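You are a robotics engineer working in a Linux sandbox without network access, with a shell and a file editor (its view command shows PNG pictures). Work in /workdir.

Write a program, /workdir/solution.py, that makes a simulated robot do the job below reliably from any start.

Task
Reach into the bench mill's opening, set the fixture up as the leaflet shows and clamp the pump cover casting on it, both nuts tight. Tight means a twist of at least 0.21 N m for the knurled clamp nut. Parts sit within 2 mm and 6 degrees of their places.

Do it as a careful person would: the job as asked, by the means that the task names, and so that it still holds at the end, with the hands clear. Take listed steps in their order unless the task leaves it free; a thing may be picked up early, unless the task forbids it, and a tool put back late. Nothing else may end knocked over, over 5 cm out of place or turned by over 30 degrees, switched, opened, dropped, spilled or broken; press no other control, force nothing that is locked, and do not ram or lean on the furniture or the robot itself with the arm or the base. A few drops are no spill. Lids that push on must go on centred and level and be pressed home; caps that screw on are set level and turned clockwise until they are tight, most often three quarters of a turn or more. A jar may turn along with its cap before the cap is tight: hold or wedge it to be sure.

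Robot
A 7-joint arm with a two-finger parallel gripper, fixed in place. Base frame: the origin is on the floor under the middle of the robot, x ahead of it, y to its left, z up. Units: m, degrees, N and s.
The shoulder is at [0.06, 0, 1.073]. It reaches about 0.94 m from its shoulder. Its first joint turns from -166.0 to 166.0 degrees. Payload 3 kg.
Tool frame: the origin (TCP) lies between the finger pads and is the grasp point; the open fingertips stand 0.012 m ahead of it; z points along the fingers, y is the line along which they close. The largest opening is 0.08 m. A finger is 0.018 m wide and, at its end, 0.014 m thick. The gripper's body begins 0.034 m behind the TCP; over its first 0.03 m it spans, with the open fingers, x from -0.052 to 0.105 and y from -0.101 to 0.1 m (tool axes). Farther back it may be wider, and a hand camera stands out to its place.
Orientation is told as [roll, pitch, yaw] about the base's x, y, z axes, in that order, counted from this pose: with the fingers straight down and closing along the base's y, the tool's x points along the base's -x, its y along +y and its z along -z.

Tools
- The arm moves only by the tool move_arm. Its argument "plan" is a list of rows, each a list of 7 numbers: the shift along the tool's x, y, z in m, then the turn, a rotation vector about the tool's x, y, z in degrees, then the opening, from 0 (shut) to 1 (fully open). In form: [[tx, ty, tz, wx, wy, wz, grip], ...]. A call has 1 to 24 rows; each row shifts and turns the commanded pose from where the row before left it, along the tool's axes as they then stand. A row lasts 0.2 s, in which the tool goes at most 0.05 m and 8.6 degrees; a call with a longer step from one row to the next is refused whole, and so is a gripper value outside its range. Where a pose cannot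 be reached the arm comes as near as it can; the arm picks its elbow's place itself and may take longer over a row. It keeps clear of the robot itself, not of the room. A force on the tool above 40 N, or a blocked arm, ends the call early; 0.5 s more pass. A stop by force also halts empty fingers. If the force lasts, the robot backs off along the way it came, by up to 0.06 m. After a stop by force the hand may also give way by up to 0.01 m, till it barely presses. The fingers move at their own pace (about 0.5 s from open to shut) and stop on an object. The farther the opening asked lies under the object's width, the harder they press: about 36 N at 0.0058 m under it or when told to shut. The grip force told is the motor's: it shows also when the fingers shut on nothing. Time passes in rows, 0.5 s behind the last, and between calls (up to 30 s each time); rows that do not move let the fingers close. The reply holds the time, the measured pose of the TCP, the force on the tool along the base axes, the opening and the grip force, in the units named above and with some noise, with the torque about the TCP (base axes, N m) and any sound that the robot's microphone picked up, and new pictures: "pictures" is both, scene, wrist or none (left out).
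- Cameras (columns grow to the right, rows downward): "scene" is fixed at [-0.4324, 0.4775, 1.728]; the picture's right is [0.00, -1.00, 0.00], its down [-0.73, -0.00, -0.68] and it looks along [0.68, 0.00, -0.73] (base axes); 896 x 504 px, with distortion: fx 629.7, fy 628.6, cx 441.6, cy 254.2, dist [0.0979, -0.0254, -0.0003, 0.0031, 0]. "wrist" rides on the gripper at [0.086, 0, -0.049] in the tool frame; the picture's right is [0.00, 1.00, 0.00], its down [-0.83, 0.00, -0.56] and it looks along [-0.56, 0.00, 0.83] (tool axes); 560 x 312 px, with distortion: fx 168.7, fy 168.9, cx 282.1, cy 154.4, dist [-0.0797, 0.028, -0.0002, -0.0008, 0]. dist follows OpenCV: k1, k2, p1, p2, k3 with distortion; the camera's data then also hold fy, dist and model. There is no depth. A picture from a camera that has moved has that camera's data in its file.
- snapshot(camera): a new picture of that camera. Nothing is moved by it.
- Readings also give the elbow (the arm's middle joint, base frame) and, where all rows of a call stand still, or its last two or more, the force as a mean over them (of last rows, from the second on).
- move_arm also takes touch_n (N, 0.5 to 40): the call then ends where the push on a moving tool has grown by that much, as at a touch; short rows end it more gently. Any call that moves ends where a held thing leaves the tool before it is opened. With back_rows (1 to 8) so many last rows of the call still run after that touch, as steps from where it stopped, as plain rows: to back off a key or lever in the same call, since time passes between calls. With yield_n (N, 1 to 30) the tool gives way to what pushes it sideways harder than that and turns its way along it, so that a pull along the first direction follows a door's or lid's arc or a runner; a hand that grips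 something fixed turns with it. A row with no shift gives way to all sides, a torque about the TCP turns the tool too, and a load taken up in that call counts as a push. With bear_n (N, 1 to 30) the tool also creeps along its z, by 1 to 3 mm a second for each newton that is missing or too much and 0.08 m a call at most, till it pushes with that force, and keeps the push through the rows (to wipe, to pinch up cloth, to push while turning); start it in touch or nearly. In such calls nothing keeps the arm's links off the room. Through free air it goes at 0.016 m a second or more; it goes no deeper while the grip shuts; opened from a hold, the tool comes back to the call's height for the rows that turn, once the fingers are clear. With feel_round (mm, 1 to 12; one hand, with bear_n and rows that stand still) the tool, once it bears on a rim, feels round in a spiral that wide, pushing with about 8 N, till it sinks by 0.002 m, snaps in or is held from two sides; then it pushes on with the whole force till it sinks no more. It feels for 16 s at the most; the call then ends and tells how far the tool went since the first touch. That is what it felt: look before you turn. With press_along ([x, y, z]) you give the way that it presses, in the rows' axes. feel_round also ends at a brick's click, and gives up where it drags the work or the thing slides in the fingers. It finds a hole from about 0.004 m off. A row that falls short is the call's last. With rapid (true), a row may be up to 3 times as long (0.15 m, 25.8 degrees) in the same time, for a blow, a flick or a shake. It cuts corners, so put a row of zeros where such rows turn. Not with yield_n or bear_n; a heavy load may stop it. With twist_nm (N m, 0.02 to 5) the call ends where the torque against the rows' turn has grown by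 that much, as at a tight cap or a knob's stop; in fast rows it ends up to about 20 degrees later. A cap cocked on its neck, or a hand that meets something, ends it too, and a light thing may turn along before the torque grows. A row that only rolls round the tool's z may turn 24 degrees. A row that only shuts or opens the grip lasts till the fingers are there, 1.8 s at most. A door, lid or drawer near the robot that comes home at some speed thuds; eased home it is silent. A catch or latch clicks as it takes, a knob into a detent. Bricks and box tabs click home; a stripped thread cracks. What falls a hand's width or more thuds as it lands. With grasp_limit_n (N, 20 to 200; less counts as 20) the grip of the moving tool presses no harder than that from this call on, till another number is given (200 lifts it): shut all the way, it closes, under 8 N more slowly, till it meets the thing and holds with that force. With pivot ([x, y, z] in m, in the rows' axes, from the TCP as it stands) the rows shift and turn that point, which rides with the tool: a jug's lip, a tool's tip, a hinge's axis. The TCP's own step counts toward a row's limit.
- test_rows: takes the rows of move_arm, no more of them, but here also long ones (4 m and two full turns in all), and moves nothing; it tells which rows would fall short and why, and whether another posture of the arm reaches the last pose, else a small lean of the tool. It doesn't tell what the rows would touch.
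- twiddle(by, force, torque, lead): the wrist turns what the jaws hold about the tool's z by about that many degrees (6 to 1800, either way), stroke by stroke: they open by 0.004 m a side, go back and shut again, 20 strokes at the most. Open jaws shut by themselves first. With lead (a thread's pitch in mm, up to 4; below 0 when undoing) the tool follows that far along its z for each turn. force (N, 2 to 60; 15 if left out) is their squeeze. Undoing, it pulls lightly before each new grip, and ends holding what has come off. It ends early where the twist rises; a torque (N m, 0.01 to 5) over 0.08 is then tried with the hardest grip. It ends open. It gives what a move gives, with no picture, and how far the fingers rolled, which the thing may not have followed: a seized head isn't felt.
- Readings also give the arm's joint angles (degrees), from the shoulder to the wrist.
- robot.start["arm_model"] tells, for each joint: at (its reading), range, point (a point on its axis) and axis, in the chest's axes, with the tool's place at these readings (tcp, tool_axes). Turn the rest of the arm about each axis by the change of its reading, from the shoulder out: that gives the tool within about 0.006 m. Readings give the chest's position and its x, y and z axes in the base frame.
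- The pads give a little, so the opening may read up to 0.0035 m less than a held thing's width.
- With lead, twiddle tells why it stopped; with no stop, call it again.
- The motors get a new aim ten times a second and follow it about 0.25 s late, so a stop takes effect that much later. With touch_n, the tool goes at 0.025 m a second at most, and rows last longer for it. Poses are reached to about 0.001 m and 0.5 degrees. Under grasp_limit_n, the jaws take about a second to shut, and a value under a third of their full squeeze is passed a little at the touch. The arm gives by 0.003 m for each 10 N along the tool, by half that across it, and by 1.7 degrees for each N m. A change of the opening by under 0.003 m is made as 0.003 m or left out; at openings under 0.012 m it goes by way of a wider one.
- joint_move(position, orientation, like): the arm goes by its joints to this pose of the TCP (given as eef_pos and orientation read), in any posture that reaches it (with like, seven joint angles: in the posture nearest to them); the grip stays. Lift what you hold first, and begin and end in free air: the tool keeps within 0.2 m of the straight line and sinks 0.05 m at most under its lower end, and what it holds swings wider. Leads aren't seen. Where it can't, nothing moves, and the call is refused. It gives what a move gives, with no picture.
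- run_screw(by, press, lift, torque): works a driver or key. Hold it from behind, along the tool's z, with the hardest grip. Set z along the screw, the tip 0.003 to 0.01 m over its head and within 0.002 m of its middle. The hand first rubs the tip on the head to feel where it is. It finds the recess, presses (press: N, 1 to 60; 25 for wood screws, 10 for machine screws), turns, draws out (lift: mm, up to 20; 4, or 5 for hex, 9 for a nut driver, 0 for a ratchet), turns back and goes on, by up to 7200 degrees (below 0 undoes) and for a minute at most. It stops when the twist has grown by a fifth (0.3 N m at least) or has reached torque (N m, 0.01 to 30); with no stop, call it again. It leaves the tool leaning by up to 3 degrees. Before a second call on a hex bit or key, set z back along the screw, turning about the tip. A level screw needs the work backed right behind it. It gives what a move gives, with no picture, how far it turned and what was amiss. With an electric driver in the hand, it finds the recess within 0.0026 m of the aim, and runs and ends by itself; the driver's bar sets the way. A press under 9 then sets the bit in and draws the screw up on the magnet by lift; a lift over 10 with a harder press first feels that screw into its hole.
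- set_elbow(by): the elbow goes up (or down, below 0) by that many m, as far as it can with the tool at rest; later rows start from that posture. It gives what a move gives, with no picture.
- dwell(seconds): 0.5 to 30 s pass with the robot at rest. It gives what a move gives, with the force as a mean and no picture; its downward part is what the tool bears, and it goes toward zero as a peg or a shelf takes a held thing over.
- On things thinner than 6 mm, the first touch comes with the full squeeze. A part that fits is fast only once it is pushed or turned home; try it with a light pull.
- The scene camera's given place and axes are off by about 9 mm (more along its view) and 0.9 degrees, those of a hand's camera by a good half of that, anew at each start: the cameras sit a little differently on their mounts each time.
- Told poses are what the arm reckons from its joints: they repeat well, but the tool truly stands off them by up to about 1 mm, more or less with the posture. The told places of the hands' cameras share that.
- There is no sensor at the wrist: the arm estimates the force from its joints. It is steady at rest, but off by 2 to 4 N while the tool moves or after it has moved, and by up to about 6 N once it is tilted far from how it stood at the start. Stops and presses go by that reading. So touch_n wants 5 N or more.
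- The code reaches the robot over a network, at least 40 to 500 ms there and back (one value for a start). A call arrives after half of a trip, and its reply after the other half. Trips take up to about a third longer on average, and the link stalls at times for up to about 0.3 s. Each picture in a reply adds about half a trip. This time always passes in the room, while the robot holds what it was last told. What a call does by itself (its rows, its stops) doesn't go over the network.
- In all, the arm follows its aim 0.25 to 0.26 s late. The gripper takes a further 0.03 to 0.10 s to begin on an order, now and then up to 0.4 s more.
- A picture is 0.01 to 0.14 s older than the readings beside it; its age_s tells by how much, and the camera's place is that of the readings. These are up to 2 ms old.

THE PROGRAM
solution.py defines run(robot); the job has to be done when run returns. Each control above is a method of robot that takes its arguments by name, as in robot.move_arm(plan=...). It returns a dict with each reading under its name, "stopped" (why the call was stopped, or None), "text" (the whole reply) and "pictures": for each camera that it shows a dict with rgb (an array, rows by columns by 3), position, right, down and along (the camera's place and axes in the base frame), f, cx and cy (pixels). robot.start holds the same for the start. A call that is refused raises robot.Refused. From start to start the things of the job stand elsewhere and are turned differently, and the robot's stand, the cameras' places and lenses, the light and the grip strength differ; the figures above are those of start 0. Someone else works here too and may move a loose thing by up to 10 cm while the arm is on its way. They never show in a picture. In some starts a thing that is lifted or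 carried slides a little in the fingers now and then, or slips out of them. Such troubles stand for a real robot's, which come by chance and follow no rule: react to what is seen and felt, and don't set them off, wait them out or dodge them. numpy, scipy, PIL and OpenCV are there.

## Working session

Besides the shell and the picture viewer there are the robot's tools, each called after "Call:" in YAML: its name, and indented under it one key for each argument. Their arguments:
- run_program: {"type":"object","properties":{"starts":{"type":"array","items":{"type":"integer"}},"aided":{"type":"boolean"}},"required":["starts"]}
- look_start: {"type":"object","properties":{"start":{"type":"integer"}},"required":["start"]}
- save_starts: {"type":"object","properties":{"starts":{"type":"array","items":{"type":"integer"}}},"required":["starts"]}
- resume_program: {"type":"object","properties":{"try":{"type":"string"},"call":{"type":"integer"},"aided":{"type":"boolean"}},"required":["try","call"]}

Start 0 reads:
time: 0.0
eef_pos: [0.4012, 0.0616, 1.1613]
orientation: [0.0, 0.0, 0.0]
force: [0.0, 0.0, 0.0]
moment: [0.0, 0.0, 0.0]
finger_gap: 0.0799
gripper_force: 0.0
joint angles: [5.8, -39.0, 3.5, 141.4, 2.3, 77.5, 7.9]
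elbow: [-0.075, -0.0081, 1.3699]
chest position: [0.0002, -0.0001, 1.0729]
chest axes: [[1.0, -0.0002, 0.0], [0.0002, 1.0, 0.0], [0.0, 0.0, 1.0]]
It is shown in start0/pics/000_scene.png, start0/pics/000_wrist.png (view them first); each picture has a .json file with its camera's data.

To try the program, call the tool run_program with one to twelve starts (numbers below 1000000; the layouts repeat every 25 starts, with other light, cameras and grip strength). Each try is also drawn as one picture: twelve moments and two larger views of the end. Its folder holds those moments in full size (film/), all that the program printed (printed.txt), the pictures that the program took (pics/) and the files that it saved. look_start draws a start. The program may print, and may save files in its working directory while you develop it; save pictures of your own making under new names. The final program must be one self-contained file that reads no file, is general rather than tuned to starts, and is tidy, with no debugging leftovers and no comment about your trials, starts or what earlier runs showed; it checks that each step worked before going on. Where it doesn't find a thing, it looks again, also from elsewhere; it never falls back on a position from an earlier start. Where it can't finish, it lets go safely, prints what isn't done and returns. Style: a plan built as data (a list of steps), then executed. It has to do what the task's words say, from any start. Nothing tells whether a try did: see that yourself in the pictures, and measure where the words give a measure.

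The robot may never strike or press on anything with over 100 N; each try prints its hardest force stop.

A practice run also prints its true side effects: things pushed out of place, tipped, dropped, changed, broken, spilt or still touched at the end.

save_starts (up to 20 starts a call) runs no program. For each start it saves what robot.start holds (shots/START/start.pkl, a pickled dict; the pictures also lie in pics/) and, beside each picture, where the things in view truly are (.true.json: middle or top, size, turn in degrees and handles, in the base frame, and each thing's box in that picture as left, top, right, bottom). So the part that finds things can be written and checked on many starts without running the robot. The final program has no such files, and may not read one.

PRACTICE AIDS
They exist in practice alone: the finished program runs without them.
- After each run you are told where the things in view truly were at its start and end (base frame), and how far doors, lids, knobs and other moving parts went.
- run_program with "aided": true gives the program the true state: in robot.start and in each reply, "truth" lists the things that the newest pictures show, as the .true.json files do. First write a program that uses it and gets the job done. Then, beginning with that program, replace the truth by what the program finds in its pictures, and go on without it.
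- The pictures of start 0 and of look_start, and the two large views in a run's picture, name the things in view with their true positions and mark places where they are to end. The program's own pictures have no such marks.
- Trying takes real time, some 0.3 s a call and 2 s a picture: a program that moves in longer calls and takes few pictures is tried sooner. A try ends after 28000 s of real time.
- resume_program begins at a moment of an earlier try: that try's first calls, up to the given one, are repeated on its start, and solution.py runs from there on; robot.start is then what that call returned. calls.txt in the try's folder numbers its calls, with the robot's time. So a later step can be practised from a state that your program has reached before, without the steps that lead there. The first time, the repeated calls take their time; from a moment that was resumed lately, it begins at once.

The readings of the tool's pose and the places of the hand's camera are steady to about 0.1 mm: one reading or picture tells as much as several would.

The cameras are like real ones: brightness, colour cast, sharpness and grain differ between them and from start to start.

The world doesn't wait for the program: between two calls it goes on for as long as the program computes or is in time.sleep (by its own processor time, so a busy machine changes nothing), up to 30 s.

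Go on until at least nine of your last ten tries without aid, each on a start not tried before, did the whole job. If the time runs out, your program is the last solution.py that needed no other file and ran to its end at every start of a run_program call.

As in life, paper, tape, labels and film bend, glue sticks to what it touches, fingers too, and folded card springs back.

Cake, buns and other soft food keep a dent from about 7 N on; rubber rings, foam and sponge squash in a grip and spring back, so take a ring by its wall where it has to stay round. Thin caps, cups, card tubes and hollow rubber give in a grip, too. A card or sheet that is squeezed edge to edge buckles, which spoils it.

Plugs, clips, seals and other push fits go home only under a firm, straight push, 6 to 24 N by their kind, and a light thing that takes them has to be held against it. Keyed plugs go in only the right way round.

```bash
cd /workdir; ls -laR . | head -50; cat start0/pics/*.json
```

```text
.:
total 16
drwxr-xr-x  4 agent agent 4096 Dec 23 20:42 .
drwxr-xr-x 22 root  root  4096 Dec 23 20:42 ..
drwxr-xr-x  2 agent agent 4096 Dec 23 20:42 pics
drwxr-xr-x  3 agent agent 4096 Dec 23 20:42 start0

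./pics:
total 8
drwxr-xr-x 2 agent agent 4096 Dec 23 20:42 .
drwxr-xr-x 4 agent agent 4096 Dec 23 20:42 ..

./start0:
total 12
drwxr-xr-x 3 agent agent 4096 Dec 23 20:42 .
drwxr-xr-x 4 agent agent 4096 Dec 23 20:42 ..
drwxr-xr-x 2 agent agent 4096 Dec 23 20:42 pics

./start0/pics:
total 920
drwxr-xr-x 2 agent agent   4096 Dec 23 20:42 .
drwxr-xr-x 3 agent agent   4096 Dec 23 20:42 ..
-rw-r--r-- 1 agent agent    273 Jan  1  1970 000_scene.json
-rw-r--r-- 1 agent agent 680884 Jan  1  1970 000_scene.png
-rw-r--r-- 1 agent agent    272 Jan  1  1970 000_wrist.json
-rw-r--r-- 1 agent agent 241652 Jan  1  1970 000_wrist.png
{"position": [-0.4324, 0.4775, 1.728], "right": [0.0027, -1.0, 0.0], "down": [-0.7337, -0.002, -0.6794], "along": [0.6794, 0.0018, -0.7337], "f": 629.7, "cx": 441.6, "cy": 254.2, "fy": 628.6, "dist": [0.0979, -0.0254, -0.0003, 0.0031, 0], "model": "radial", "age_s": 0.048}{"position": [0.3149, 0.0609, 1.21], "right": [-0.0013, 1.0, 0.0011], "down": [0.8273, 0.0005, 0.5616], "along": [0.5616, 0.0017, -0.8273], "f": 168.7, "cx": 282.1, "cy": 154.4, "fy": 168.9, "dist": [-0.0797, 0.028, -0.0002, -0.0008, 0], "model": "radial", "age_s": 0.026}
```

View /workdir/start0/pics/000_scene.png

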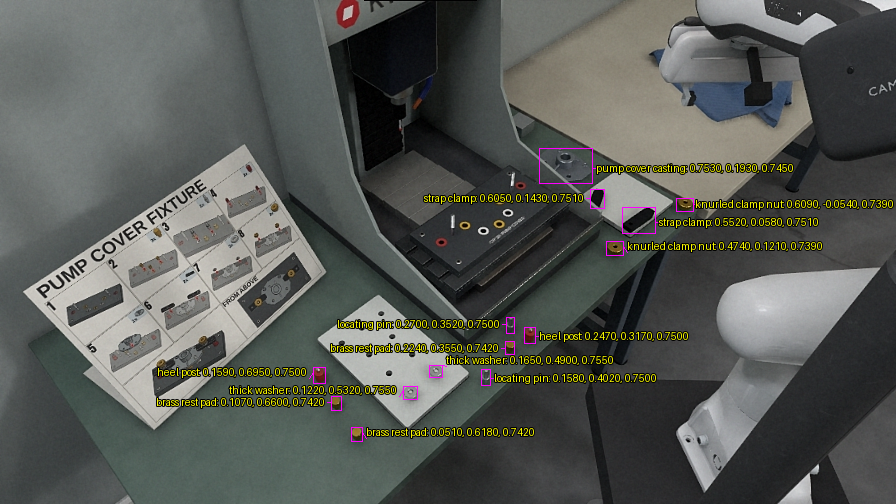

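View /workdir/start0/pics/000_wrist.png

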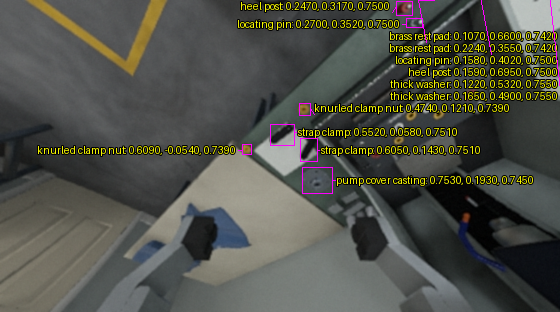

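Call:
save_starts:
  starts: [0,1,2,3,4,5,6,7,8,9,10,11,12,13,14,15,16,17,18,19]

```text
shots/0: start.pkl, pics/000_scene.true.json, pics/000_wrist.true.json
shots/1: start.pkl, pics/000_scene.true.json, pics/000_wrist.true.json
shots/2: start.pkl, pics/000_scene.true.json, pics/000_wrist.true.json
shots/3: start.pkl, pics/000_scene.true.json, pics/000_wrist.true.json
shots/4: start.pkl, pics/000_scene.true.json, pics/000_wrist.true.json
shots/5: start.pkl, pics/000_scene.true.json, pics/000_wrist.true.json
shots/6: start.pkl, pics/000_scene.true.json, pics/000_wrist.true.json
shots/7: start.pkl, pics/000_scene.true.json, pics/000_wrist.true.json
shots/8: start.pkl, pics/000_scene.true.json, pics/000_wrist.true.json
shots/9: start.pkl, pics/000_scene.true.json, pics/000_wrist.true.json
shots/10: start.pkl, pics/000_scene.true.json, pics/000_wrist.true.json
shots/11: start.pkl, pics/000_scene.true.json, pics/000_wrist.true.json
shots/12: start.pkl, pics/000_scene.true.json, pics/000_wrist.true.json
shots/13: start.pkl, pics/000_scene.true.json, pics/000_wrist.true.json
shots/14: start.pkl, pics/000_scene.true.json, pics/000_wrist.true.json
shots/15: start.pkl, pics/000_scene.true.json, pics/000_wrist.true.json
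shots/16: start.pkl, pics/000_scene.true.json, pics/000_wrist.true.json
shots/17: start.pkl, pics/000_scene.true.json, pics/000_wrist.true.json
shots/18: start.pkl, pics/000_scene.true.json, pics/000_wrist.true.json
shots/19: start.pkl, pics/000_scene.true.json, pics/000_wrist.true.json
```

Call:
look_start:
  start: 1

```text
time: 0.0
eef_pos: [0.2812, 0.3851, 1.1797]
orientation: [-0.1, -0.1, 0.1]
force: [0.0, 0.0, 0.0]
moment: [0.0, 0.0, 0.0]
finger_gap: 0.0801
gripper_force: 0.0
joint angles: [58.0, -21.1, 1.9, 124.7, 0.6, 76.3, 59.5]
elbow: [0.0378, -0.03, 1.3982]
chest position: [0.0001, 0.0, 1.073]
chest axes: [[1.0, -0.0002, 0.0], [0.0002, 1.0, 0.0], [0.0, 0.0, 1.0]]
pictures: runs/002_start1/pics/000_scene.png, runs/002_start1/pics/000_wrist.png
```

Call:
save_starts:
  starts: [20,21,22,23,24,25,26,27,28,29,30,31,32,33,34,35,36,37,38,39]

```text
shots/20: start.pkl, pics/000_scene.true.json, pics/000_wrist.true.json
shots/21: start.pkl, pics/000_scene.true.json, pics/000_wrist.true.json
shots/22: start.pkl, pics/000_scene.true.json, pics/000_wrist.true.json
shots/23: start.pkl, pics/000_scene.true.json, pics/000_wrist.true.json
shots/24: start.pkl, pics/000_scene.true.json, pics/000_wrist.true.json
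shots/25: start.pkl, pics/000_scene.true.json, pics/000_wrist.true.json
shots/26: start.pkl, pics/000_scene.true.json, pics/000_wrist.true.json
shots/27: start.pkl, pics/000_scene.true.json, pics/000_wrist.true.json
shots/28: start.pkl, pics/000_scene.true.json, pics/000_wrist.true.json
shots/29: start.pkl, pics/000_scene.true.json, pics/000_wrist.true.json
shots/30: start.pkl, pics/000_scene.true.json, pics/000_wrist.true.json
shots/31: start.pkl, pics/000_scene.true.json, pics/000_wrist.true.json
shots/32: start.pkl, pics/000_scene.true.json, pics/000_wrist.true.json
shots/33: start.pkl, pics/000_scene.true.json, pics/000_wrist.true.json
shots/34: start.pkl, pics/000_scene.true.json, pics/000_wrist.true.json
shots/35: start.pkl, pics/000_scene.true.json, pics/000_wrist.true.json
shots/36: start.pkl, pics/000_scene.true.json, pics/000_wrist.true.json
shots/37: start.pkl, pics/000_scene.true.json, pics/000_wrist.true.json
shots/38: start.pkl, pics/000_scene.true.json, pics/000_wrist.true.json
shots/39: start.pkl, pics/000_scene.true.json, pics/000_wrist.true.json
```

```bash
cd /workdir; cat shots/0/pics/000_scene.true.json; echo; ls shots/0/pics; python -c "
import pickle
d=pickle.load(open('shots/0/start.pkl','rb'))
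for k,v in d.items():
    if k!='pictures': print(k,v)
for k,v in d['pictures'].items():
    print(k,{a:(b if a!='rgb' else b.shape) for a,b in v.items()})
"; nproc; free -g; python -V; pip list 2>/dev/null
```

```text
{"time_s": 0.0, "things": [{"name": "brass rest pad", "centre": [0.107, 0.66, 0.742], "size": [0.016, 0.016, 0.024], "yaw": -11.0, "tilt": 0, "foot_top_z": [0.73, 0.754], "box": [331, 396, 341, 410]}, {"name": "brass rest pad", "centre": [0.051, 0.618, 0.742], "size": [0.016, 0.016, 0.024], "yaw": 167.0, "tilt": 0, "foot_top_z": [0.73, 0.754], "box": [351, 427, 362, 441]}, {"name": "brass rest pad", "centre": [0.224, 0.355, 0.742], "size": [0.016, 0.016, 0.024], "yaw": -21.0, "tilt": 0, "foot_top_z": [0.73, 0.754], "box": [505, 341, 514, 354]}, {"name": "locating pin", "centre": [0.158, 0.402, 0.75], "size": [0.014, 0.014, 0.041], "yaw": 79.0, "tilt": 0, "foot_top_z": [0.73, 0.771], "box": [481, 369, 490, 385]}, {"name": "heel post", "centre": [0.159, 0.695, 0.75], "size": [0.018, 0.018, 0.041], "yaw": -97.0, "tilt": 0, "foot_top_z": [0.73, 0.771], "box": [313, 367, 325, 383]}, {"name": "strap clamp", "centre": [0.552, 0.058, 0.751], "size": [0.082, 0.024, 0.012], "yaw": 130.0, "tilt": 0, "foot_top_z": [0.745, 0.757], "box": [622, 207, 655, 233]}, {"name": "thick washer", "centre": [0.122, 0.532, 0.755], "size": [0.023, 0.023, 0.005], "yaw": 45.0, "tilt": 0, "foot_top_z": [0.753, 0.758], "box": [403, 386, 417, 399]}, {"name": "locating pin", "centre": [0.27, 0.352, 0.75], "size": [0.014, 0.014, 0.041], "yaw": 142.0, "tilt": 0, "foot_top_z": [0.73, 0.771], "box": [506, 317, 514, 333]}, {"name": "heel post", "centre": [0.247, 0.317, 0.75], "size": [0.018, 0.018, 0.041], "yaw": -55.0, "tilt": 0, "foot_top_z": [0.73, 0.771], "box": [524, 327, 535, 343]}, {"name":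 "strap clamp", "centre": [0.605, 0.143, 0.751], "size": [0.082, 0.024, 0.012], "yaw": 159.0, "tilt": 0, "foot_top_z": [0.745, 0.757], "box": [590, 189, 604, 208]}, {"name": "thick washer", "centre": [0.165, 0.49, 0.755], "size": [0.023, 0.023, 0.005], "yaw": 45.0, "tilt": 0, "foot_top_z": [0.753, 0.758], "box": [429, 365, 442, 377]}, {"name": "pump cover casting", "centre": [0.753, 0.193, 0.745], "size": [0.128, 0.097, 0.03], "yaw": -135.0, "tilt": 0, "foot_top_z": [0.73, 0.76], "box": [539, 148, 592, 183]}, {"name": "knurled clamp nut", "centre": [0.609, -0.054, 0.739], "size": [0.03, 0.03, 0.019], "yaw": 100.0, "tilt": 0, "foot_top_z": [0.73, 0.749], "box": [676, 198, 693, 211]}, {"name": "knurled clamp nut", "centre": [0.474, 0.121, 0.739], "size": [0.03, 0.03, 0.019], "yaw": 160.0, "tilt": 0, "foot_top_z": [0.73, 0.749], "box": [606, 241, 623, 255]}]}
000_scene.json
000_scene.png
000_scene.true.json
000_wrist.json
000_wrist.png
000_wrist.true.json
stopped None
text time: 0.0
eef_pos: [0.4012, 0.0616, 1.1613]
orientation: [0.0, 0.0, 0.0]
force: [0.0, 0.0, 0.0]
moment: [0.0, 0.0, 0.0]
finger_gap: 0.0799
gripper_force: 0.0
joint angles: [5.8, -39.0, 3.5, 141.4, 2.3, 77.5, 7.9]
elbow: [-0.075, -0.0081, 1.3699]
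chest position: [0.0002, -0.0001, 1.0729]
chest axes: [[1.0, -0.0002, 0.0], [0.0002, 1.0, 0.0], [0.0, 0.0, 1.0]]
time 0.0
eef_pos [0.4012, 0.0616, 1.1613]
orientation [0.0, 0.0, 0.0]
force [0.0, 0.0, 0.0]
moment [0.0, 0.0, 0.0]
finger_gap 0.0799
gripper_force 0.0
joint angles [5.8, -39.0, 3.5, 141.4, 2.3, 77.5, 7.9]
elbow [-0.075, -0.0081, 1.3699]
chest position [0.0002, -0.0001, 1.0729]
chest axes [[1.0, -0.0002, 0.0], [0.0002, 1.0, 0.0], [0.0, 0.0, 1.0]]
arm_model {'at': [5.76, -38.98, 3.5, 141.39, 2.26, 77.51, 7.94], 'range': [[-164.0, 164.0], [-99.0, 99.0], [-164.0, 164.0], [6.0, 174.0], [-164.0, 164.0], [-33.0, 179.0], [-209.0, 119.0]], 'point': [[0.06, 0.0, 0.0], [0.06, 0.0, 0.0], [-0.1378, -0.02, 0.2457], [-0.0746, -0.0085, 0.2975], [0.3139, 0.0494, 0.2951], [0.3139, 0.0494, 0.2951], [0.4011, 0.0616, 0.1882]], 'axis': [[0.0, 0.0, 1.0], [-0.1004, 0.9949, 0.0], [-0.6258, -0.0632, 0.7774], [-0.1475, 0.9883, -0.0384], [0.967, 0.1359, -0.2157], [-0.1392, 0.9903, 0.0001], [0.0005, 0.0001, -1.0]], 'slides': [False, False, False, False, False, False, False], 'tcp': [0.4012, 0.0616, 0.0882], 'tool_axes': [[-1.0, -0.001, -0.0005], [-0.001, 1.0, 0.0001], [0.0005, 0.0001, -1.0]]}
scene {'position': array([-0.4324,  0.4775,  1.728 ]), 'right': array([ 0.0027, -1.    ,  0.    ]), 'down': array([-0.7337, -0.002 , -0.6794]), 'along': array([ 0.6794,  0.0018, -0.7337]), 'f': 629.7, 'cx': 441.6, 'cy': 254.2, 'fy': 628.6, 'dist': array([ 0.0979, -0.0254, -0.0003,  0.0031,  0.    ]), 'model': 'radial', 'age_s': 0.048, 'rgb': (504, 896, 3)}
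wrist {'position': array([0.3149, 0.0609, 1.21  ]), 'right': array([-0.0013,  1.    ,  0.0011]), 'down': array([8.273e-01, 5.000e-04, 5.616e-01]), 'along': array([ 0.5616,  0.0017, -0.8273]), 'f': 168.7, 'cx': 282.1, 'cy': 154.4, 'fy': 168.9, 'dist': array([-0.0797,  0.028 , -0.0002, -0.0008,  0.    ]), 'model': 'radial', 'age_s': 0.026, 'rgb': (312, 560, 3)}
2
               total        used        free      shared  buff/cache   available
Mem:               3           0           3           0           0           3
Swap:              0           0           0
Python 3.13.15
```

View /workdir/runs/002_start1/pics/000_scene.png

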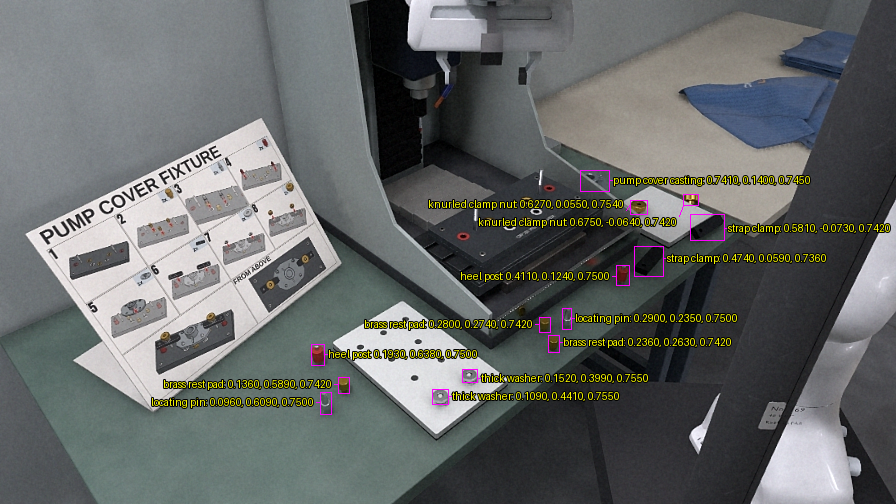

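```bash
cd /workdir; cat > /tmp/l.py <<'E'
import json,pickle
for s in range(0,27):
    d=pickle.load(open(f'shots/{s}/start.pkl','rb'))
    T={}
    for c in ['scene','wrist']:
        for t in json.load(open(f'shots/{s}/pics/000_{c}.true.json'))['things']:
            T.setdefault((t['name'],tuple(t['centre'])),[t,''])[1]+=c[0]
    print('==',s,d['eef_pos'],d['pictures']['scene']['position'],d['pictures']['scene']['along'],d['arm_model']['point'][0],d['chest position'],len(T))
    for k in sorted(T):
        t,c=T[k]
        print('  ',t['name'][:12].ljust(12),t['centre'],t['size'],t['yaw'],t['tilt'],t['foot_top_z'],c,{a:b for a,b in t.items() if a not in('name','centre','size','yaw','tilt','foot_top_z','box')} or '')
E
python /tmp/l.py | head -210
```

```text
== 0 [0.4012, 0.0616, 1.1613] [-0.4324  0.4775  1.728 ] [ 0.6794  0.0018 -0.7337] [0.06, 0.0, 0.0] [0.0002, -0.0001, 1.0729] 14
   brass rest p [0.051, 0.618, 0.742] [0.016, 0.016, 0.024] 167.0 0 [0.73, 0.754] sw 
   brass rest p [0.107, 0.66, 0.742] [0.016, 0.016, 0.024] -11.0 0 [0.73, 0.754] sw 
   brass rest p [0.224, 0.355, 0.742] [0.016, 0.016, 0.024] -21.0 0 [0.73, 0.754] sw 
   heel post    [0.159, 0.695, 0.75] [0.018, 0.018, 0.041] -97.0 0 [0.73, 0.771] sw 
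   heel post    [0.247, 0.317, 0.75] [0.018, 0.018, 0.041] -55.0 0 [0.73, 0.771] sw 
   knurled clam [0.474, 0.121, 0.739] [0.03, 0.03, 0.019] 160.0 0 [0.73, 0.749] sw 
   knurled clam [0.609, -0.054, 0.739] [0.03, 0.03, 0.019] 100.0 0 [0.73, 0.749] sw 
   locating pin [0.158, 0.402, 0.75] [0.014, 0.014, 0.041] 79.0 0 [0.73, 0.771] sw 
   locating pin [0.27, 0.352, 0.75] [0.014, 0.014, 0.041] 142.0 0 [0.73, 0.771] sw 
   pump cover c [0.753, 0.193, 0.745] [0.128, 0.097, 0.03] -135.0 0 [0.73, 0.76] sw 
   strap clamp  [0.552, 0.058, 0.751] [0.082, 0.024, 0.012] 130.0 0 [0.745, 0.757] sw 
   strap clamp  [0.605, 0.143, 0.751] [0.082, 0.024, 0.012] 159.0 0 [0.745, 0.757] sw 
   thick washer [0.122, 0.532, 0.755] [0.023, 0.023, 0.005] 45.0 0 [0.753, 0.758] sw 
   thick washer [0.165, 0.49, 0.755] [0.023, 0.023, 0.005] 45.0 0 [0.753, 0.758] sw 
== 1 [0.2812, 0.3851, 1.1797] [-0.5524  0.4108  1.518 ] [ 0.8082  0.0272 -0.5883] [0.06, 0.0, 0.0] [0.0001, 0.0, 1.073] 14
   brass rest p [0.136, 0.589, 0.742] [0.016, 0.016, 0.024] 113.0 0 [0.73, 0.754] sw 
   brass rest p [0.236, 0.263, 0.742] [0.016, 0.016, 0.024] 149.0 0 [0.73, 0.754] sw 
   brass rest p [0.28, 0.274, 0.742] [0.016, 0.016, 0.024] -58.0 0 [0.73, 0.754] sw 
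   heel post    [0.193, 0.638, 0.75] [0.018, 0.018, 0.041] -51.0 0 [0.73, 0.771] sw 
   heel post    [0.411, 0.124, 0.75] [0.018, 0.018, 0.041] 76.0 0 [0.73, 0.771] sw 
   knurled clam [0.627, 0.055, 0.754] [0.03, 0.03, 0.019] 11.0 0 [0.745, 0.764] sw 
   knurled clam [0.675, -0.064, 0.742] [0.03, 0.03, 0.019] -153.0 49 [0.721, 0.763] sw 
   locating pin [0.096, 0.609, 0.75] [0.014, 0.014, 0.041] -54.0 0 [0.73, 0.771] sw 
   locating pin [0.29, 0.235, 0.75] [0.014, 0.014, 0.041] 122.0 0 [0.73, 0.771] sw 
   pump cover c [0.741, 0.14, 0.745] [0.128, 0.097, 0.03] 177.0 0 [0.73, 0.76] sw 
   strap clamp  [0.474, 0.059, 0.736] [0.082, 0.024, 0.012] 144.0 0 [0.73, 0.742] sw 
   strap clamp  [0.581, -0.073, 0.742] [0.082, 0.024, 0.012] 131.0 42 [0.73, 0.755] sw 
   thick washer [0.109, 0.441, 0.755] [0.023, 0.023, 0.005] 45.0 0 [0.753, 0.758] sw 
   thick washer [0.152, 0.399, 0.755] [0.023, 0.023, 0.005] 45.0 0 [0.753, 0.758] sw 
== 2 [0.3447, 0.3858, 1.1514] [-0.6399  0.5146  1.592 ] [ 0.7676  0.0367 -0.6398] [0.06, 0.0, 0.0] [-0.0001, -0.0001, 1.0731] 14
   brass rest p [0.094, 0.808, 0.742] [0.016, 0.016, 0.024] 58.0 0 [0.73, 0.754] sw 
   brass rest p [0.173, 0.394, 0.742] [0.016, 0.016, 0.024] 171.0 0 [0.73, 0.754] sw 
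   brass rest p [0.203, 0.571, 0.742] [0.016, 0.016, 0.024] 21.0 0 [0.73, 0.754] sw 
   heel post    [-0.042, 0.632, 0.739] [0.018, 0.018, 0.041] 44.0 90 [0.726, 0.751] sw 
   heel post    [0.041, 0.802, 0.75] [0.018, 0.018, 0.041] -174.0 0 [0.73, 0.771] sw 
   knurled clam [0.49, 0.189, 0.754] [0.03, 0.03, 0.019] -35.0 0 [0.745, 0.764] sw 
   knurled clam [0.553, 0.136, 0.754] [0.03, 0.03, 0.019] 73.0 0 [0.745, 0.764] sw 
   locating pin [0.031, 0.454, 0.75] [0.014, 0.014, 0.041] -62.0 0 [0.73, 0.771] sw 
   locating pin [0.091, 0.417, 0.75] [0.014, 0.014, 0.041] 61.0 0 [0.73, 0.771] sw 
   pump cover c [0.648, 0.282, 0.745] [0.128, 0.097, 0.03] 32.0 0 [0.73, 0.76] sw 
   strap clamp  [0.249, 0.243, 0.736] [0.082, 0.024, 0.012] 121.0 0 [0.73, 0.742] sw 
   strap clamp  [0.474, 0.007, 0.742] [0.082, 0.024, 0.012] -166.0 42 [0.73, 0.755] sw 
   thick washer [0.016, 0.568, 0.755] [0.023, 0.023, 0.005] 45.0 0 [0.753, 0.758] sw 
   thick washer [0.059, 0.525, 0.755] [0.023, 0.023, 0.005] 45.0 0 [0.753, 0.758] sw 
== 3 [0.3513, 0.2403, 1.138] [-0.4791  0.5611  1.4811] [ 0.808  -0.1734 -0.5631] [0.06, 0.0, 0.0] [-0.0001, -0.0001, 1.073] 13
   brass rest p [0.247, 0.234, 0.742] [0.016, 0.016, 0.024] 53.0 0 [0.73, 0.754] sw 
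   brass rest p [0.256, 0.32, 0.747] [0.016, 0.016, 0.024] 92.0 4 [0.734, 0.759] sw 
   brass rest p [0.294, 0.236, 0.742] [0.016, 0.016, 0.024] -119.0 0 [0.73, 0.754] sw 
   heel post    [0.19, 0.529, 0.75] [0.018, 0.018, 0.041] 159.0 0 [0.73, 0.771] sw 
   heel post    [0.377, 0.196, 0.75] [0.018, 0.018, 0.041] -157.0 0 [0.73, 0.771] sw 
   knurled clam [0.477, 0.02, 0.739] [0.03, 0.03, 0.019] -164.0 0 [0.73, 0.749] sw 
   knurled clam [0.662, -0.197, 0.739] [0.03, 0.03, 0.019] -22.0 0 [0.73, 0.749] sw 
   locating pin [0.139, 0.481, 0.75] [0.014, 0.014, 0.041] -28.0 0 [0.73, 0.771] sw 
   locating pin [0.393, 0.521, 0.737] [0.014, 0.014, 0.041] -49.0 90 [0.729, 0.745] sw 
   pump cover c [0.832, 0.097, 0.745] [0.128, 0.097, 0.03] -20.0 0 [0.73, 0.76] sw 
   strap clamp  [0.539, -0.075, 0.736] [0.082, 0.024, 0.012] -61.0 0 [0.73, 0.742] sw 
   thick washer [0.176, 0.397, 0.755] [0.023, 0.023, 0.005] 41.0 0 [0.753, 0.758] sw 
   thick washer [0.215, 0.352, 0.755] [0.023, 0.023, 0.005] 41.0 0 [0.753, 0.758] sw 
== 4 [0.3885, -0.2544, 1.1703] [0.1349 0.3675 1.7171] [ 0.3296 -0.478  -0.8142] [0.06, 0.0, 0.0] [-0.0001, -0.0001, 1.073] 14
   brass rest p [0.298, 0.015, 0.742] [0.016, 0.016, 0.024] 84.0 0 [0.73, 0.754] sw 
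   brass rest p [0.307, -0.087, 0.742] [0.016, 0.016, 0.024] -170.0 0 [0.73, 0.754] sw 
   brass rest p [0.529, -0.138, 0.742] [0.016, 0.016, 0.024] -38.0 0 [0.73, 0.754] sw 
   heel post    [0.326, -0.377, 0.75] [0.018, 0.018, 0.041] 10.0 0 [0.73, 0.771] sw 
   heel post    [0.407, 0.094, 0.75] [0.018, 0.018, 0.041] -19.0 0 [0.73, 0.771] sw 
   knurled clam [0.284, -0.423, 0.739] [0.03, 0.03, 0.019] -2.0 0 [0.73, 0.749] sw 
   knurled clam [0.29, -0.738, 0.739] [0.03, 0.03, 0.019] -1.0 0 [0.73, 0.749] sw 
   locating pin [0.474, 0.092, 0.75] [0.014, 0.014, 0.041] -26.0 0 [0.73, 0.771] sw 
   locating pin [0.526, 0.057, 0.75] [0.014, 0.014, 0.041] 174.0 0 [0.73, 0.771] sw 
   pump cover c [0.603, -0.654, 0.745] [0.128, 0.097, 0.03] -63.0 0 [0.73, 0.76] sw 
   strap clamp  [0.408, -0.7, 0.751] [0.082, 0.024, 0.012] -155.0 0 [0.745, 0.757] sw 
   strap clamp  [0.44, -0.609, 0.751] [0.082, 0.024, 0.012] -17.0 0 [0.745, 0.757] sw 
   thick washer [0.363, -0.07, 0.755] [0.023, 0.023, 0.005] 0.0 0 [0.753, 0.758] sw 
   thick washer [0.363, -0.01, 0.755] [0.023, 0.023, 0.005] 0.0 0 [0.753, 0.758] sw 
== 5 [0.3789, -0.1182, 1.1208] [-0.0383  0.8118  1.5229] [ 0.6117 -0.5599 -0.5589] [0.06, 0.0, 0.0] [-0.0001, -0.0001, 1.0729] 15
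   brass rest p [0.45, 0.388, 0.742] [0.016, 0.016, 0.024] -28.0 0 [0.73, 0.754] sw 
   brass rest p [0.463, 0.187, 0.742] [0.016, 0.016, 0.024] 84.0 0 [0.73, 0.754] sw 
   brass rest p [0.513, 0.441, 0.746] [0.016, 0.016, 0.024] -134.0 5 [0.734, 0.759] sw 
   heel post    [0.471, 0.065, 0.75] [0.018, 0.018, 0.041] 117.0 0 [0.73, 0.771] sw 
   heel post    [0.668, 0.504, 0.75] [0.018, 0.018, 0.041] -167.0 0 [0.73, 0.771] sw 
   knurled clam [0.473, -0.123, 0.739] [0.03, 0.03, 0.019] 31.0 0 [0.73, 0.749] sw 
   knurled clam [0.611, -0.197, 0.739] [0.03, 0.03, 0.019] -165.0 0 [0.73, 0.749] sw 
   locating pin [0.556, 0.512, 0.75] [0.014, 0.014, 0.041] -180.0 0 [0.73, 0.771] sw 
   locating pin [0.645, 0.261, 0.75] [0.014, 0.014, 0.041] 127.0 0 [0.73, 0.771] sw 
   parts board  [0.53, -0.289, 0.737] [0.15, 0.15, 0.015] -91.0 0 [0.73, 0.745] sw 
   pump cover c [0.731, -0.282, 0.745] [0.128, 0.097, 0.03] 141.0 0 [0.73, 0.76] sw 
   strap clamp  [0.464, -0.271, 0.751] [0.082, 0.024, 0.012] 21.0 0 [0.745, 0.757] sw 
   strap clamp  [0.475, 0.001, 0.736] [0.082, 0.024, 0.012] -11.0 0 [0.73, 0.742] sw 
   thick washer [0.513, 0.33, 0.755] [0.023, 0.023, 0.005] 0.0 0 [0.753, 0.758] sw 
   thick washer [0.513, 0.39, 0.755] [0.023, 0.023, 0.005] 0.0 0 [0.753, 0.758] sw 
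== 6 [0.5405, 0.1417, 1.172] [-0.3737  0.4654  1.6976] [ 0.6806 -0.02   -0.7324] [0.06, 0.0, 0.0] [0.0, 0.0, 1.0729] 14
   brass rest p [0.214, 0.602, 0.747] [0.016, 0.016, 0.024] -50.0 4 [0.734, 0.759] sw 
   brass rest p [0.247, 0.369, 0.742] [0.016, 0.016, 0.024] 55.0 0 [0.73, 0.754] sw 
   brass rest p [0.261, 0.294, 0.742] [0.016, 0.016, 0.024] -160.0 0 [0.73, 0.754] sw 
   heel post    [0.095, 0.658, 0.75] [0.018, 0.018, 0.041] -107.0 0 [0.73, 0.771] sw 
   heel post    [0.144, 0.689, 0.75] [0.018, 0.018, 0.041] 155.0 0 [0.73, 0.771] sw 
   knurled clam [0.49, 0.104, 0.739] [0.03, 0.03, 0.019] -56.0 0 [0.73, 0.749] sw 
   knurled clam [0.637, -0.084, 0.739] [0.03, 0.03, 0.019] -64.0 0 [0.73, 0.749] sw 
   locating pin [0.085, 0.593, 0.75] [0.014, 0.014, 0.041] 155.0 0 [0.73, 0.771] sw 
   locating pin [0.234, 0.719, 0.75] [0.014, 0.014, 0.041] -98.0 0 [0.73, 0.771] sw 
   pump cover c [0.799, 0.202, 0.745] [0.128, 0.097, 0.03] 22.0 0 [0.73, 0.76] sw 
   strap clamp  [0.645, 0.112, 0.751] [0.082, 0.024, 0.012] -71.0 0 [0.745, 0.757] sw 
   strap clamp  [0.748, 0.047, 0.751] [0.082, 0.024, 0.012] 172.0 0 [0.745, 0.757] sw 
   thick washer [0.177, 0.49, 0.755] [0.023, 0.023, 0.005] 46.0 0 [0.753, 0.758] sw 
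   thick washer [0.22, 0.448, 0.755] [0.023, 0.023, 0.005] 46.0 0 [0.753, 0.758] sw 
== 7 [0.517, -0.1096, 1.1331] [0.2085 0.5737 1.8046] [ 0.4352 -0.3625 -0.8241] [0.06, 0.0, 0.0] [0.0001, -0.0002, 1.073] 14
   brass rest p [0.538, 0.439, 0.742] [0.016, 0.016, 0.024] -165.0 0 [0.73, 0.754] sw 
   brass rest p [0.711, 0.209, 0.738] [0.016, 0.016, 0.024] 3.0 90 [0.728, 0.747] sw 
   brass rest p [0.738, 0.422, 0.742] [0.016, 0.016, 0.024] -116.0 0 [0.73, 0.754] sw 
   heel post    [0.495, 0.149, 0.75] [0.018, 0.018, 0.041] 145.0 0 [0.73, 0.771] sw 
   heel post    [0.504, 0.246, 0.75] [0.018, 0.018, 0.041] -174.0 0 [0.73, 0.771] sw 
   knurled clam [0.553, -0.227, 0.739] [0.03, 0.03, 0.019] 2.0 0 [0.73, 0.749] sw 
   knurled clam [0.852, -0.332, 0.739] [0.03, 0.03, 0.019] -171.0 0 [0.73, 0.749] sw 
   locating pin [0.511, 0.106, 0.75] [0.014, 0.014, 0.041] 70.0 0 [0.73, 0.771] sw 
   locating pin [0.661, 0.226, 0.75] [0.014, 0.014, 0.041] 44.0 0 [0.73, 0.771] sw 
   pump cover c [0.767, -0.34, 0.745] [0.128, 0.097, 0.03] -91.0 0 [0.73, 0.76] sw 
   strap clamp  [0.535, 0.026, 0.736] [0.082, 0.024, 0.012] 59.0 0 [0.73, 0.742] sw 
   strap clamp  [0.649, -0.274, 0.751] [0.082, 0.024, 0.012] 140.0 0 [0.745, 0.757] sw 
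   thick washer [0.563, 0.28, 0.755] [0.023, 0.023, 0.005] 0.0 0 [0.753, 0.758] sw 
   thick washer [0.563, 0.34, 0.755] [0.023, 0.023, 0.005] 0.0 0 [0.753, 0.758] sw 
== 8 [0.4019, 0.3829, 1.171] [-0.5518  0.5813  1.6431] [ 0.7451 -0.034  -0.6661] [0.06, 0.0, 0.0] [0.0001, 0.0, 1.0731] 13
   brass rest p [-0.002, 0.563, 0.742] [0.016, 0.016, 0.024] -98.0 0 [0.73, 0.754] sw 
   brass rest p [0.055, 0.711, 0.742] [0.016, 0.016, 0.024] 47.0 0 [0.73, 0.754] sw 
   brass rest p [0.069, 0.83, 0.742] [0.016, 0.016, 0.024] 75.0 0 [0.73, 0.754] sw 
   heel post    [0.054, 0.762, 0.75] [0.018, 0.018, 0.041] -125.0 0 [0.73, 0.771] sw 
   heel post    [0.172, 0.397, 0.75] [0.018, 0.018, 0.041] -118.0 0 [0.73, 0.771] sw 
   knurled clam [0.446, 0.098, 0.739] [0.03, 0.03, 0.019] 81.0 180 [0.73, 0.749] sw 
   knurled clam [0.623, 0.087, 0.739] [0.03, 0.03, 0.019] 112.0 0 [0.73, 0.749] sw 
   locating pin [0.148, 0.79, 0.75] [0.014, 0.014, 0.041] 55.0 0 [0.73, 0.771] sw 
   locating pin [0.209, 0.383, 0.75] [0.014, 0.014, 0.041] -121.0 0 [0.73, 0.771] sw 
   pump cover c [0.715, 0.281, 0.745] [0.128, 0.097, 0.03] 141.0 0 [0.73, 0.76] sw 
   strap clamp  [0.669, 0.126, 0.744] [0.082, 0.024, 0.012] -57.0 11 [0.73, 0.758] sw 
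   thick washer [0.052, 0.603, 0.755] [0.023, 0.023, 0.005] 45.0 0 [0.753, 0.758] sw 
   thick washer [0.094, 0.561, 0.755] [0.023, 0.023, 0.005] 45.0 0 [0.753, 0.758] sw 
== 9 [0.3828, 0.2982, 1.0962] [-0.34    0.6095  1.813 ] [ 0.5726  0.0202 -0.8196] [0.06, 0.0, 0.0] [0.0, -0.0, 1.0731] 15
   brass rest p [0.054, 0.721, 0.742] [0.016, 0.016, 0.024] 147.0 0 [0.73, 0.754] sw 
   brass rest p [0.245, 0.399, 0.742] [0.016, 0.016, 0.024] 107.0 0 [0.73, 0.754] sw 
   brass rest p [0.361, 0.72, 0.742] [0.016, 0.016, 0.024] -26.0 0 [0.73, 0.754] sw 
   heel post    [0.108, 0.512, 0.75] [0.018, 0.018, 0.041] -141.0 0 [0.73, 0.771] sw 
   heel post    [0.284, 0.431, 0.75] [0.018, 0.018, 0.041] -69.0 0 [0.73, 0.771] sw 
   knurled clam [0.544, 0.104, 0.743] [0.03, 0.03, 0.019] 135.0 61 [0.722, 0.765] sw 
   knurled clam [0.754, 0.368, 0.739] [0.03, 0.03, 0.019] 10.0 0 [0.73, 0.749] sw 
   locating pin [0.171, 0.506, 0.75] [0.014, 0.014, 0.041] -164.0 0 [0.73, 0.771] sw 
   locating pin [0.276, 0.359, 0.75] [0.014, 0.014, 0.041] -141.0 0 [0.73, 0.771] sw 
   parts board  [0.585, 0.184, 0.737] [0.15, 0.15, 0.015] -41.0 0 [0.73, 0.745] sw 
   pump cover c [0.714, 0.278, 0.745] [0.128, 0.097, 0.03] -45.0 0 [0.73, 0.76] sw 
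   strap clamp  [0.465, 0.178, 0.736] [0.082, 0.024, 0.012] 64.0 0 [0.73, 0.742] sw 
   strap clamp  [0.687, 0.169, 0.748] [0.082, 0.024, 0.012] -36.0 17 [0.73, 0.765] sw 
   thick washer [0.087, 0.638, 0.755] [0.023, 0.023, 0.005] 45.0 0 [0.753, 0.758] sw 
   thick washer [0.13, 0.596, 0.755] [0.023, 0.023, 0.005] 45.0 0 [0.753, 0.758] sw 
== 10 [0.1096, 0.4045, 1.0828] [0.3313 0.1265 1.974 ] [ 0.1651  0.2285 -0.9594] [0.06, 0.0, 0.0] [-0.0001, -0.0001, 1.0731] 15
   brass rest p [0.138, 0.587, 0.742] [0.016, 0.016, 0.024] 6.0 0 [0.73, 0.754] sw 
   brass rest p [0.268, 0.437, 0.742] [0.016, 0.016, 0.024] -82.0 0 [0.73, 0.754] sw 
   brass rest p [0.308, 0.81, 0.742] [0.016, 0.016, 0.024] 110.0 0 [0.73, 0.754] sw 
   heel post    [0.358, 0.38, 0.75] [0.018, 0.018, 0.041] 13.0 0 [0.73, 0.771] sw 
   heel post    [0.476, 0.646, 0.75] [0.018, 0.018, 0.041] -29.0 0 [0.73, 0.771] sw 
   knurled clam [0.474, 0.252, 0.739] [0.03, 0.03, 0.019] -173.0 0 [0.73, 0.749] sw 
   knurled clam [0.633, 0.156, 0.754] [0.03, 0.03, 0.019] -146.0 0 [0.745, 0.764] sw 
   locating pin [0.162, 0.722, 0.75] [0.014, 0.014, 0.041] -159.0 0 [0.73, 0.771] sw 
   locating pin [0.398, 0.574, 0.75] [0.014, 0.014, 0.041] 169.0 0 [0.73, 0.771] sw 
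   parts board  [0.31, 0.607, 0.743] [0.15, 0.25, 0.027] -45.0 0 [0.73, 0.757] sw 
   pump cover c [0.84, 0.262, 0.745] [0.128, 0.097, 0.03] 11.0 0 [0.73, 0.76] sw 
   strap clamp  [0.531, 0.205, 0.736] [0.082, 0.024, 0.012] 25.0 0 [0.73, 0.742] sw 
   strap clamp  [0.835, 0.081, 0.736] [0.082, 0.024, 0.012] -34.0 0 [0.73, 0.742] sw 
   thick washer [0.228, 0.568, 0.755] [0.023, 0.023, 0.005] 45.0 0 [0.753, 0.758] sw 
   thick washer [0.271, 0.525, 0.755] [0.023, 0.023, 0.005] 45.0 0 [0.753, 0.758] sw 
== 11 [0.3084, 0.4676, 1.1078] [-0.3513  0.4456  1.7189] [ 0.5945  0.0116 -0.804 ] [0.06, 0.0, 0.0] [0.0002, 0.0, 1.0729] 15
   brass rest p [0.094, 0.589, 0.742] [0.016, 0.016, 0.024] 172.0 0 [0.73, 0.754] sw 
   brass rest p [0.098, 0.643, 0.742] [0.016, 0.016, 0.024] -172.0 0 [0.73, 0.754] sw 
   brass rest p [0.328, 0.389, 0.742] [0.016, 0.016, 0.024] 80.0 0 [0.73, 0.754] sw 
   heel post    [0.163, 0.499, 0.755] [0.018, 0.018, 0.041] -35.0 6 [0.733, 0.776] sw 
   heel post    [0.28, 0.367, 0.75] [0.018, 0.018, 0.041] -91.0 0 [0.73, 0.771] sw 
   knurled clam [0.499, 0.167, 0.739] [0.03, 0.03, 0.019] -15.0 0 [0.73, 0.749] sw 
   knurled clam [0.559, 0.067, 0.739] [0.03, 0.03, 0.019] -52.0 0 [0.73, 0.749] sw 
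   locating pin [0.22, 0.764, 0.75] [0.014, 0.014, 0.041] -164.0 0 [0.73, 0.771] sw 
   locating pin [0.238, 0.721, 0.75] [0.014, 0.014, 0.041] 24.0 0 [0.73, 0.771] sw 
   parts board  [0.27, 0.578, 0.743] [0.15, 0.25, 0.027] -45.0 0 [0.73, 0.757] sw 
   pump cover c [0.79, 0.192, 0.745] [0.128, 0.097, 0.03] -156.0 0 [0.73, 0.76] sw 
   strap clamp  [0.665, 0.101, 0.751] [0.082, 0.024, 0.012] -128.0 0 [0.745, 0.757] sw 
   strap clamp  [0.703, -0.025, 0.751] [0.082, 0.024, 0.012] 42.0 0 [0.745, 0.757] sw 
   thick washer [0.189, 0.539, 0.755] [0.023, 0.023, 0.005] 45.0 0 [0.753, 0.758] sw 
   thick washer [0.231, 0.496, 0.755] [0.023, 0.023, 0.005] 45.0 0 [0.753, 0.758] sw 
== 12 [0.2562, 0.3427, 1.1703] [-0.4936  0.4213  1.6182] [ 0.7486 -0.0028 -0.663 ] [0.06, 0.0, 0.0] [-0.0001, -0.0003, 1.0731] 14
   brass rest p [0.028, 0.654, 0.742] [0.016, 0.016, 0.024] -64.0 0 [0.73, 0.754] sw 
   brass rest p [0.27, 0.69, 0.747] [0.016, 0.016, 0.024] 146.0 4 [0.734, 0.759] sw 
   brass rest p [0.313, 0.307, 0.742] [0.016, 0.016, 0.024] 68.0 0 [0.73, 0.754] sw 
   heel post    [0.11, 0.633, 0.75] [0.018, 0.018, 0.041] 93.0 0 [0.73, 0.771] sw 
   heel post    [0.297, 0.598, 0.755] [0.018, 0.018, 0.041] -156.0 0 [0.735, 0.776] sw 
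   knurled clam [0.409, 0.153, 0.739] [0.03, 0.03, 0.019] -61.0 0 [0.73, 0.749] sw 
   knurled clam [0.68, 0.064, 0.754] [0.03, 0.03, 0.019] 160.0 0 [0.745, 0.764] sw 
   locating pin [0.073, 0.658, 0.75] [0.014, 0.014, 0.041] 60.0 0 [0.73, 0.771] sw 
   locating pin [0.31, 0.545, 0.75] [0.014, 0.014, 0.041] -171.0 0 [0.73, 0.771] sw 
   pump cover c [0.71, 0.196, 0.745] [0.128, 0.097, 0.03] -148.0 0 [0.73, 0.76] sw 
   strap clamp  [0.562, 0.023, 0.751] [0.082, 0.024, 0.012] -165.0 0 [0.745, 0.757] sw 
   strap clamp  [0.666, -0.031, 0.736] [0.082, 0.024, 0.012] -141.0 0 [0.73, 0.742] sw 
   thick washer [0.122, 0.532, 0.755] [0.023, 0.023, 0.005] 45.0 0 [0.753, 0.758] sw 
   thick washer [0.165, 0.49, 0.755] [0.023, 0.023, 0.005] 45.0 0 [0.753, 0.758] sw 
== 13 [0.3063, -0.2731, 1.1579] [-0.015   0.3341  1.7421] [ 0.5875 -0.2535 -0.7685] [0.06, 0.0, 0.0] [-0.0001, -0.0001, 1.0729] 14
   brass rest p [0.468, 0.0, 0.742] [0.016, 0.016, 0.024] 128.0 0 [0.73, 0.754] sw 
   brass rest p [0.482, 0.045, 0.742] [0.016, 0.016, 0.024] -12.0 0 [0.73, 0.754] sw 
   brass rest p [0.708, 0.344, 0.742] [0.016, 0.016, 0.024] -139.0 0 [0.73, 0.754] sw 
   heel post    [0.452, -0.128, 0.75] [0.018, 0.018, 0.041] -1.0 0 [0.73, 0.771] sw 
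   heel post    [0.457, 0.101, 0.75] [0.018, 0.018, 0.041] 142.0 0 [0.73, 0.771] sw 
   knurled clam [0.446, -0.401, 0.742] [0.03, 0.03, 0.019] 114.0 24 [0.725, 0.758] sw 
   knurled clam [0.473, -0.265, 0.739] [0.03, 0.03, 0.019] -95.0 0 [0.73, 0.749] sw 
   locating pin [0.486, -0.087, 0.75] [0.014, 0.014, 0.041] -134.0 0 [0.73, 0.771] sw 
   locating pin [0.659, 0.334, 0.75] [0.014, 0.014, 0.041] -39.0 0 [0.73, 0.771] sw 
   pump cover c [0.758, -0.515, 0.745] [0.128, 0.097, 0.03] 159.0 0 [0.73, 0.76] sw 
   strap clamp  [0.651, -0.359, 0.736] [0.082, 0.024, 0.012] -149.0 0 [0.73, 0.742] sw 
   strap clamp  [0.797, -0.386, 0.736] [0.082, 0.024, 0.012] 176.0 0 [0.73, 0.742] sw Traceback (most recent call last):
  File "/tmp/l.py", line 11, in <module>
    print('  ',t['name'][:12].ljust(12),t['centre'],t['size'],t['yaw'],t['tilt'],t['foot_top_z'],c,{a:b for a,b in t.items() if a not in('name','centre','size','yaw','tilt','foot_top_z','box')} or '')
    ~~~~~^^^^^^^^^^^^^^^^^^^^^^^^^^^^^^^^^^^^^^^^^^^^^^^^^^^^^^^^^^^^^^^^^^^^^^^^^^^^^^^^^^^^^^^^^^^^^^^^^^^^^^^^^^^^^^^^^^^^^^^^^^^^^^^^^^^^^^^^^^^^^^^^^^^^^^^^^^^^^^^^^^^^^^^^^^^^^^^^^^^^^^^^^^^^^^^
BrokenPipeError: [Errno 32] Broken pipe
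```

```bash
cd /workdir; mkdir -p v; python -c "
import pickle,cv2
d=pickle.load(open('shots/1/start.pkl','rb'))
im=d['pictures']['scene']['rgb'][:,:,::-1]
cv2.imwrite('v/a.png',cv2.resize(im[110:420,20:350],None,fx=4,fy=4,interpolation=cv2.INTER_CUBIC))
d=pickle.load(open('shots/0/start.pkl','rb'))
im=d['pictures']['scene']['rgb'][:,:,::-1]
cv2.imwrite('v/b.png',cv2.resize(im[120:450,290:720],None,fx=3.5,fy=3.5,interpolation=cv2.INTER_CUBIC))
"
```

```text
(no output)
```

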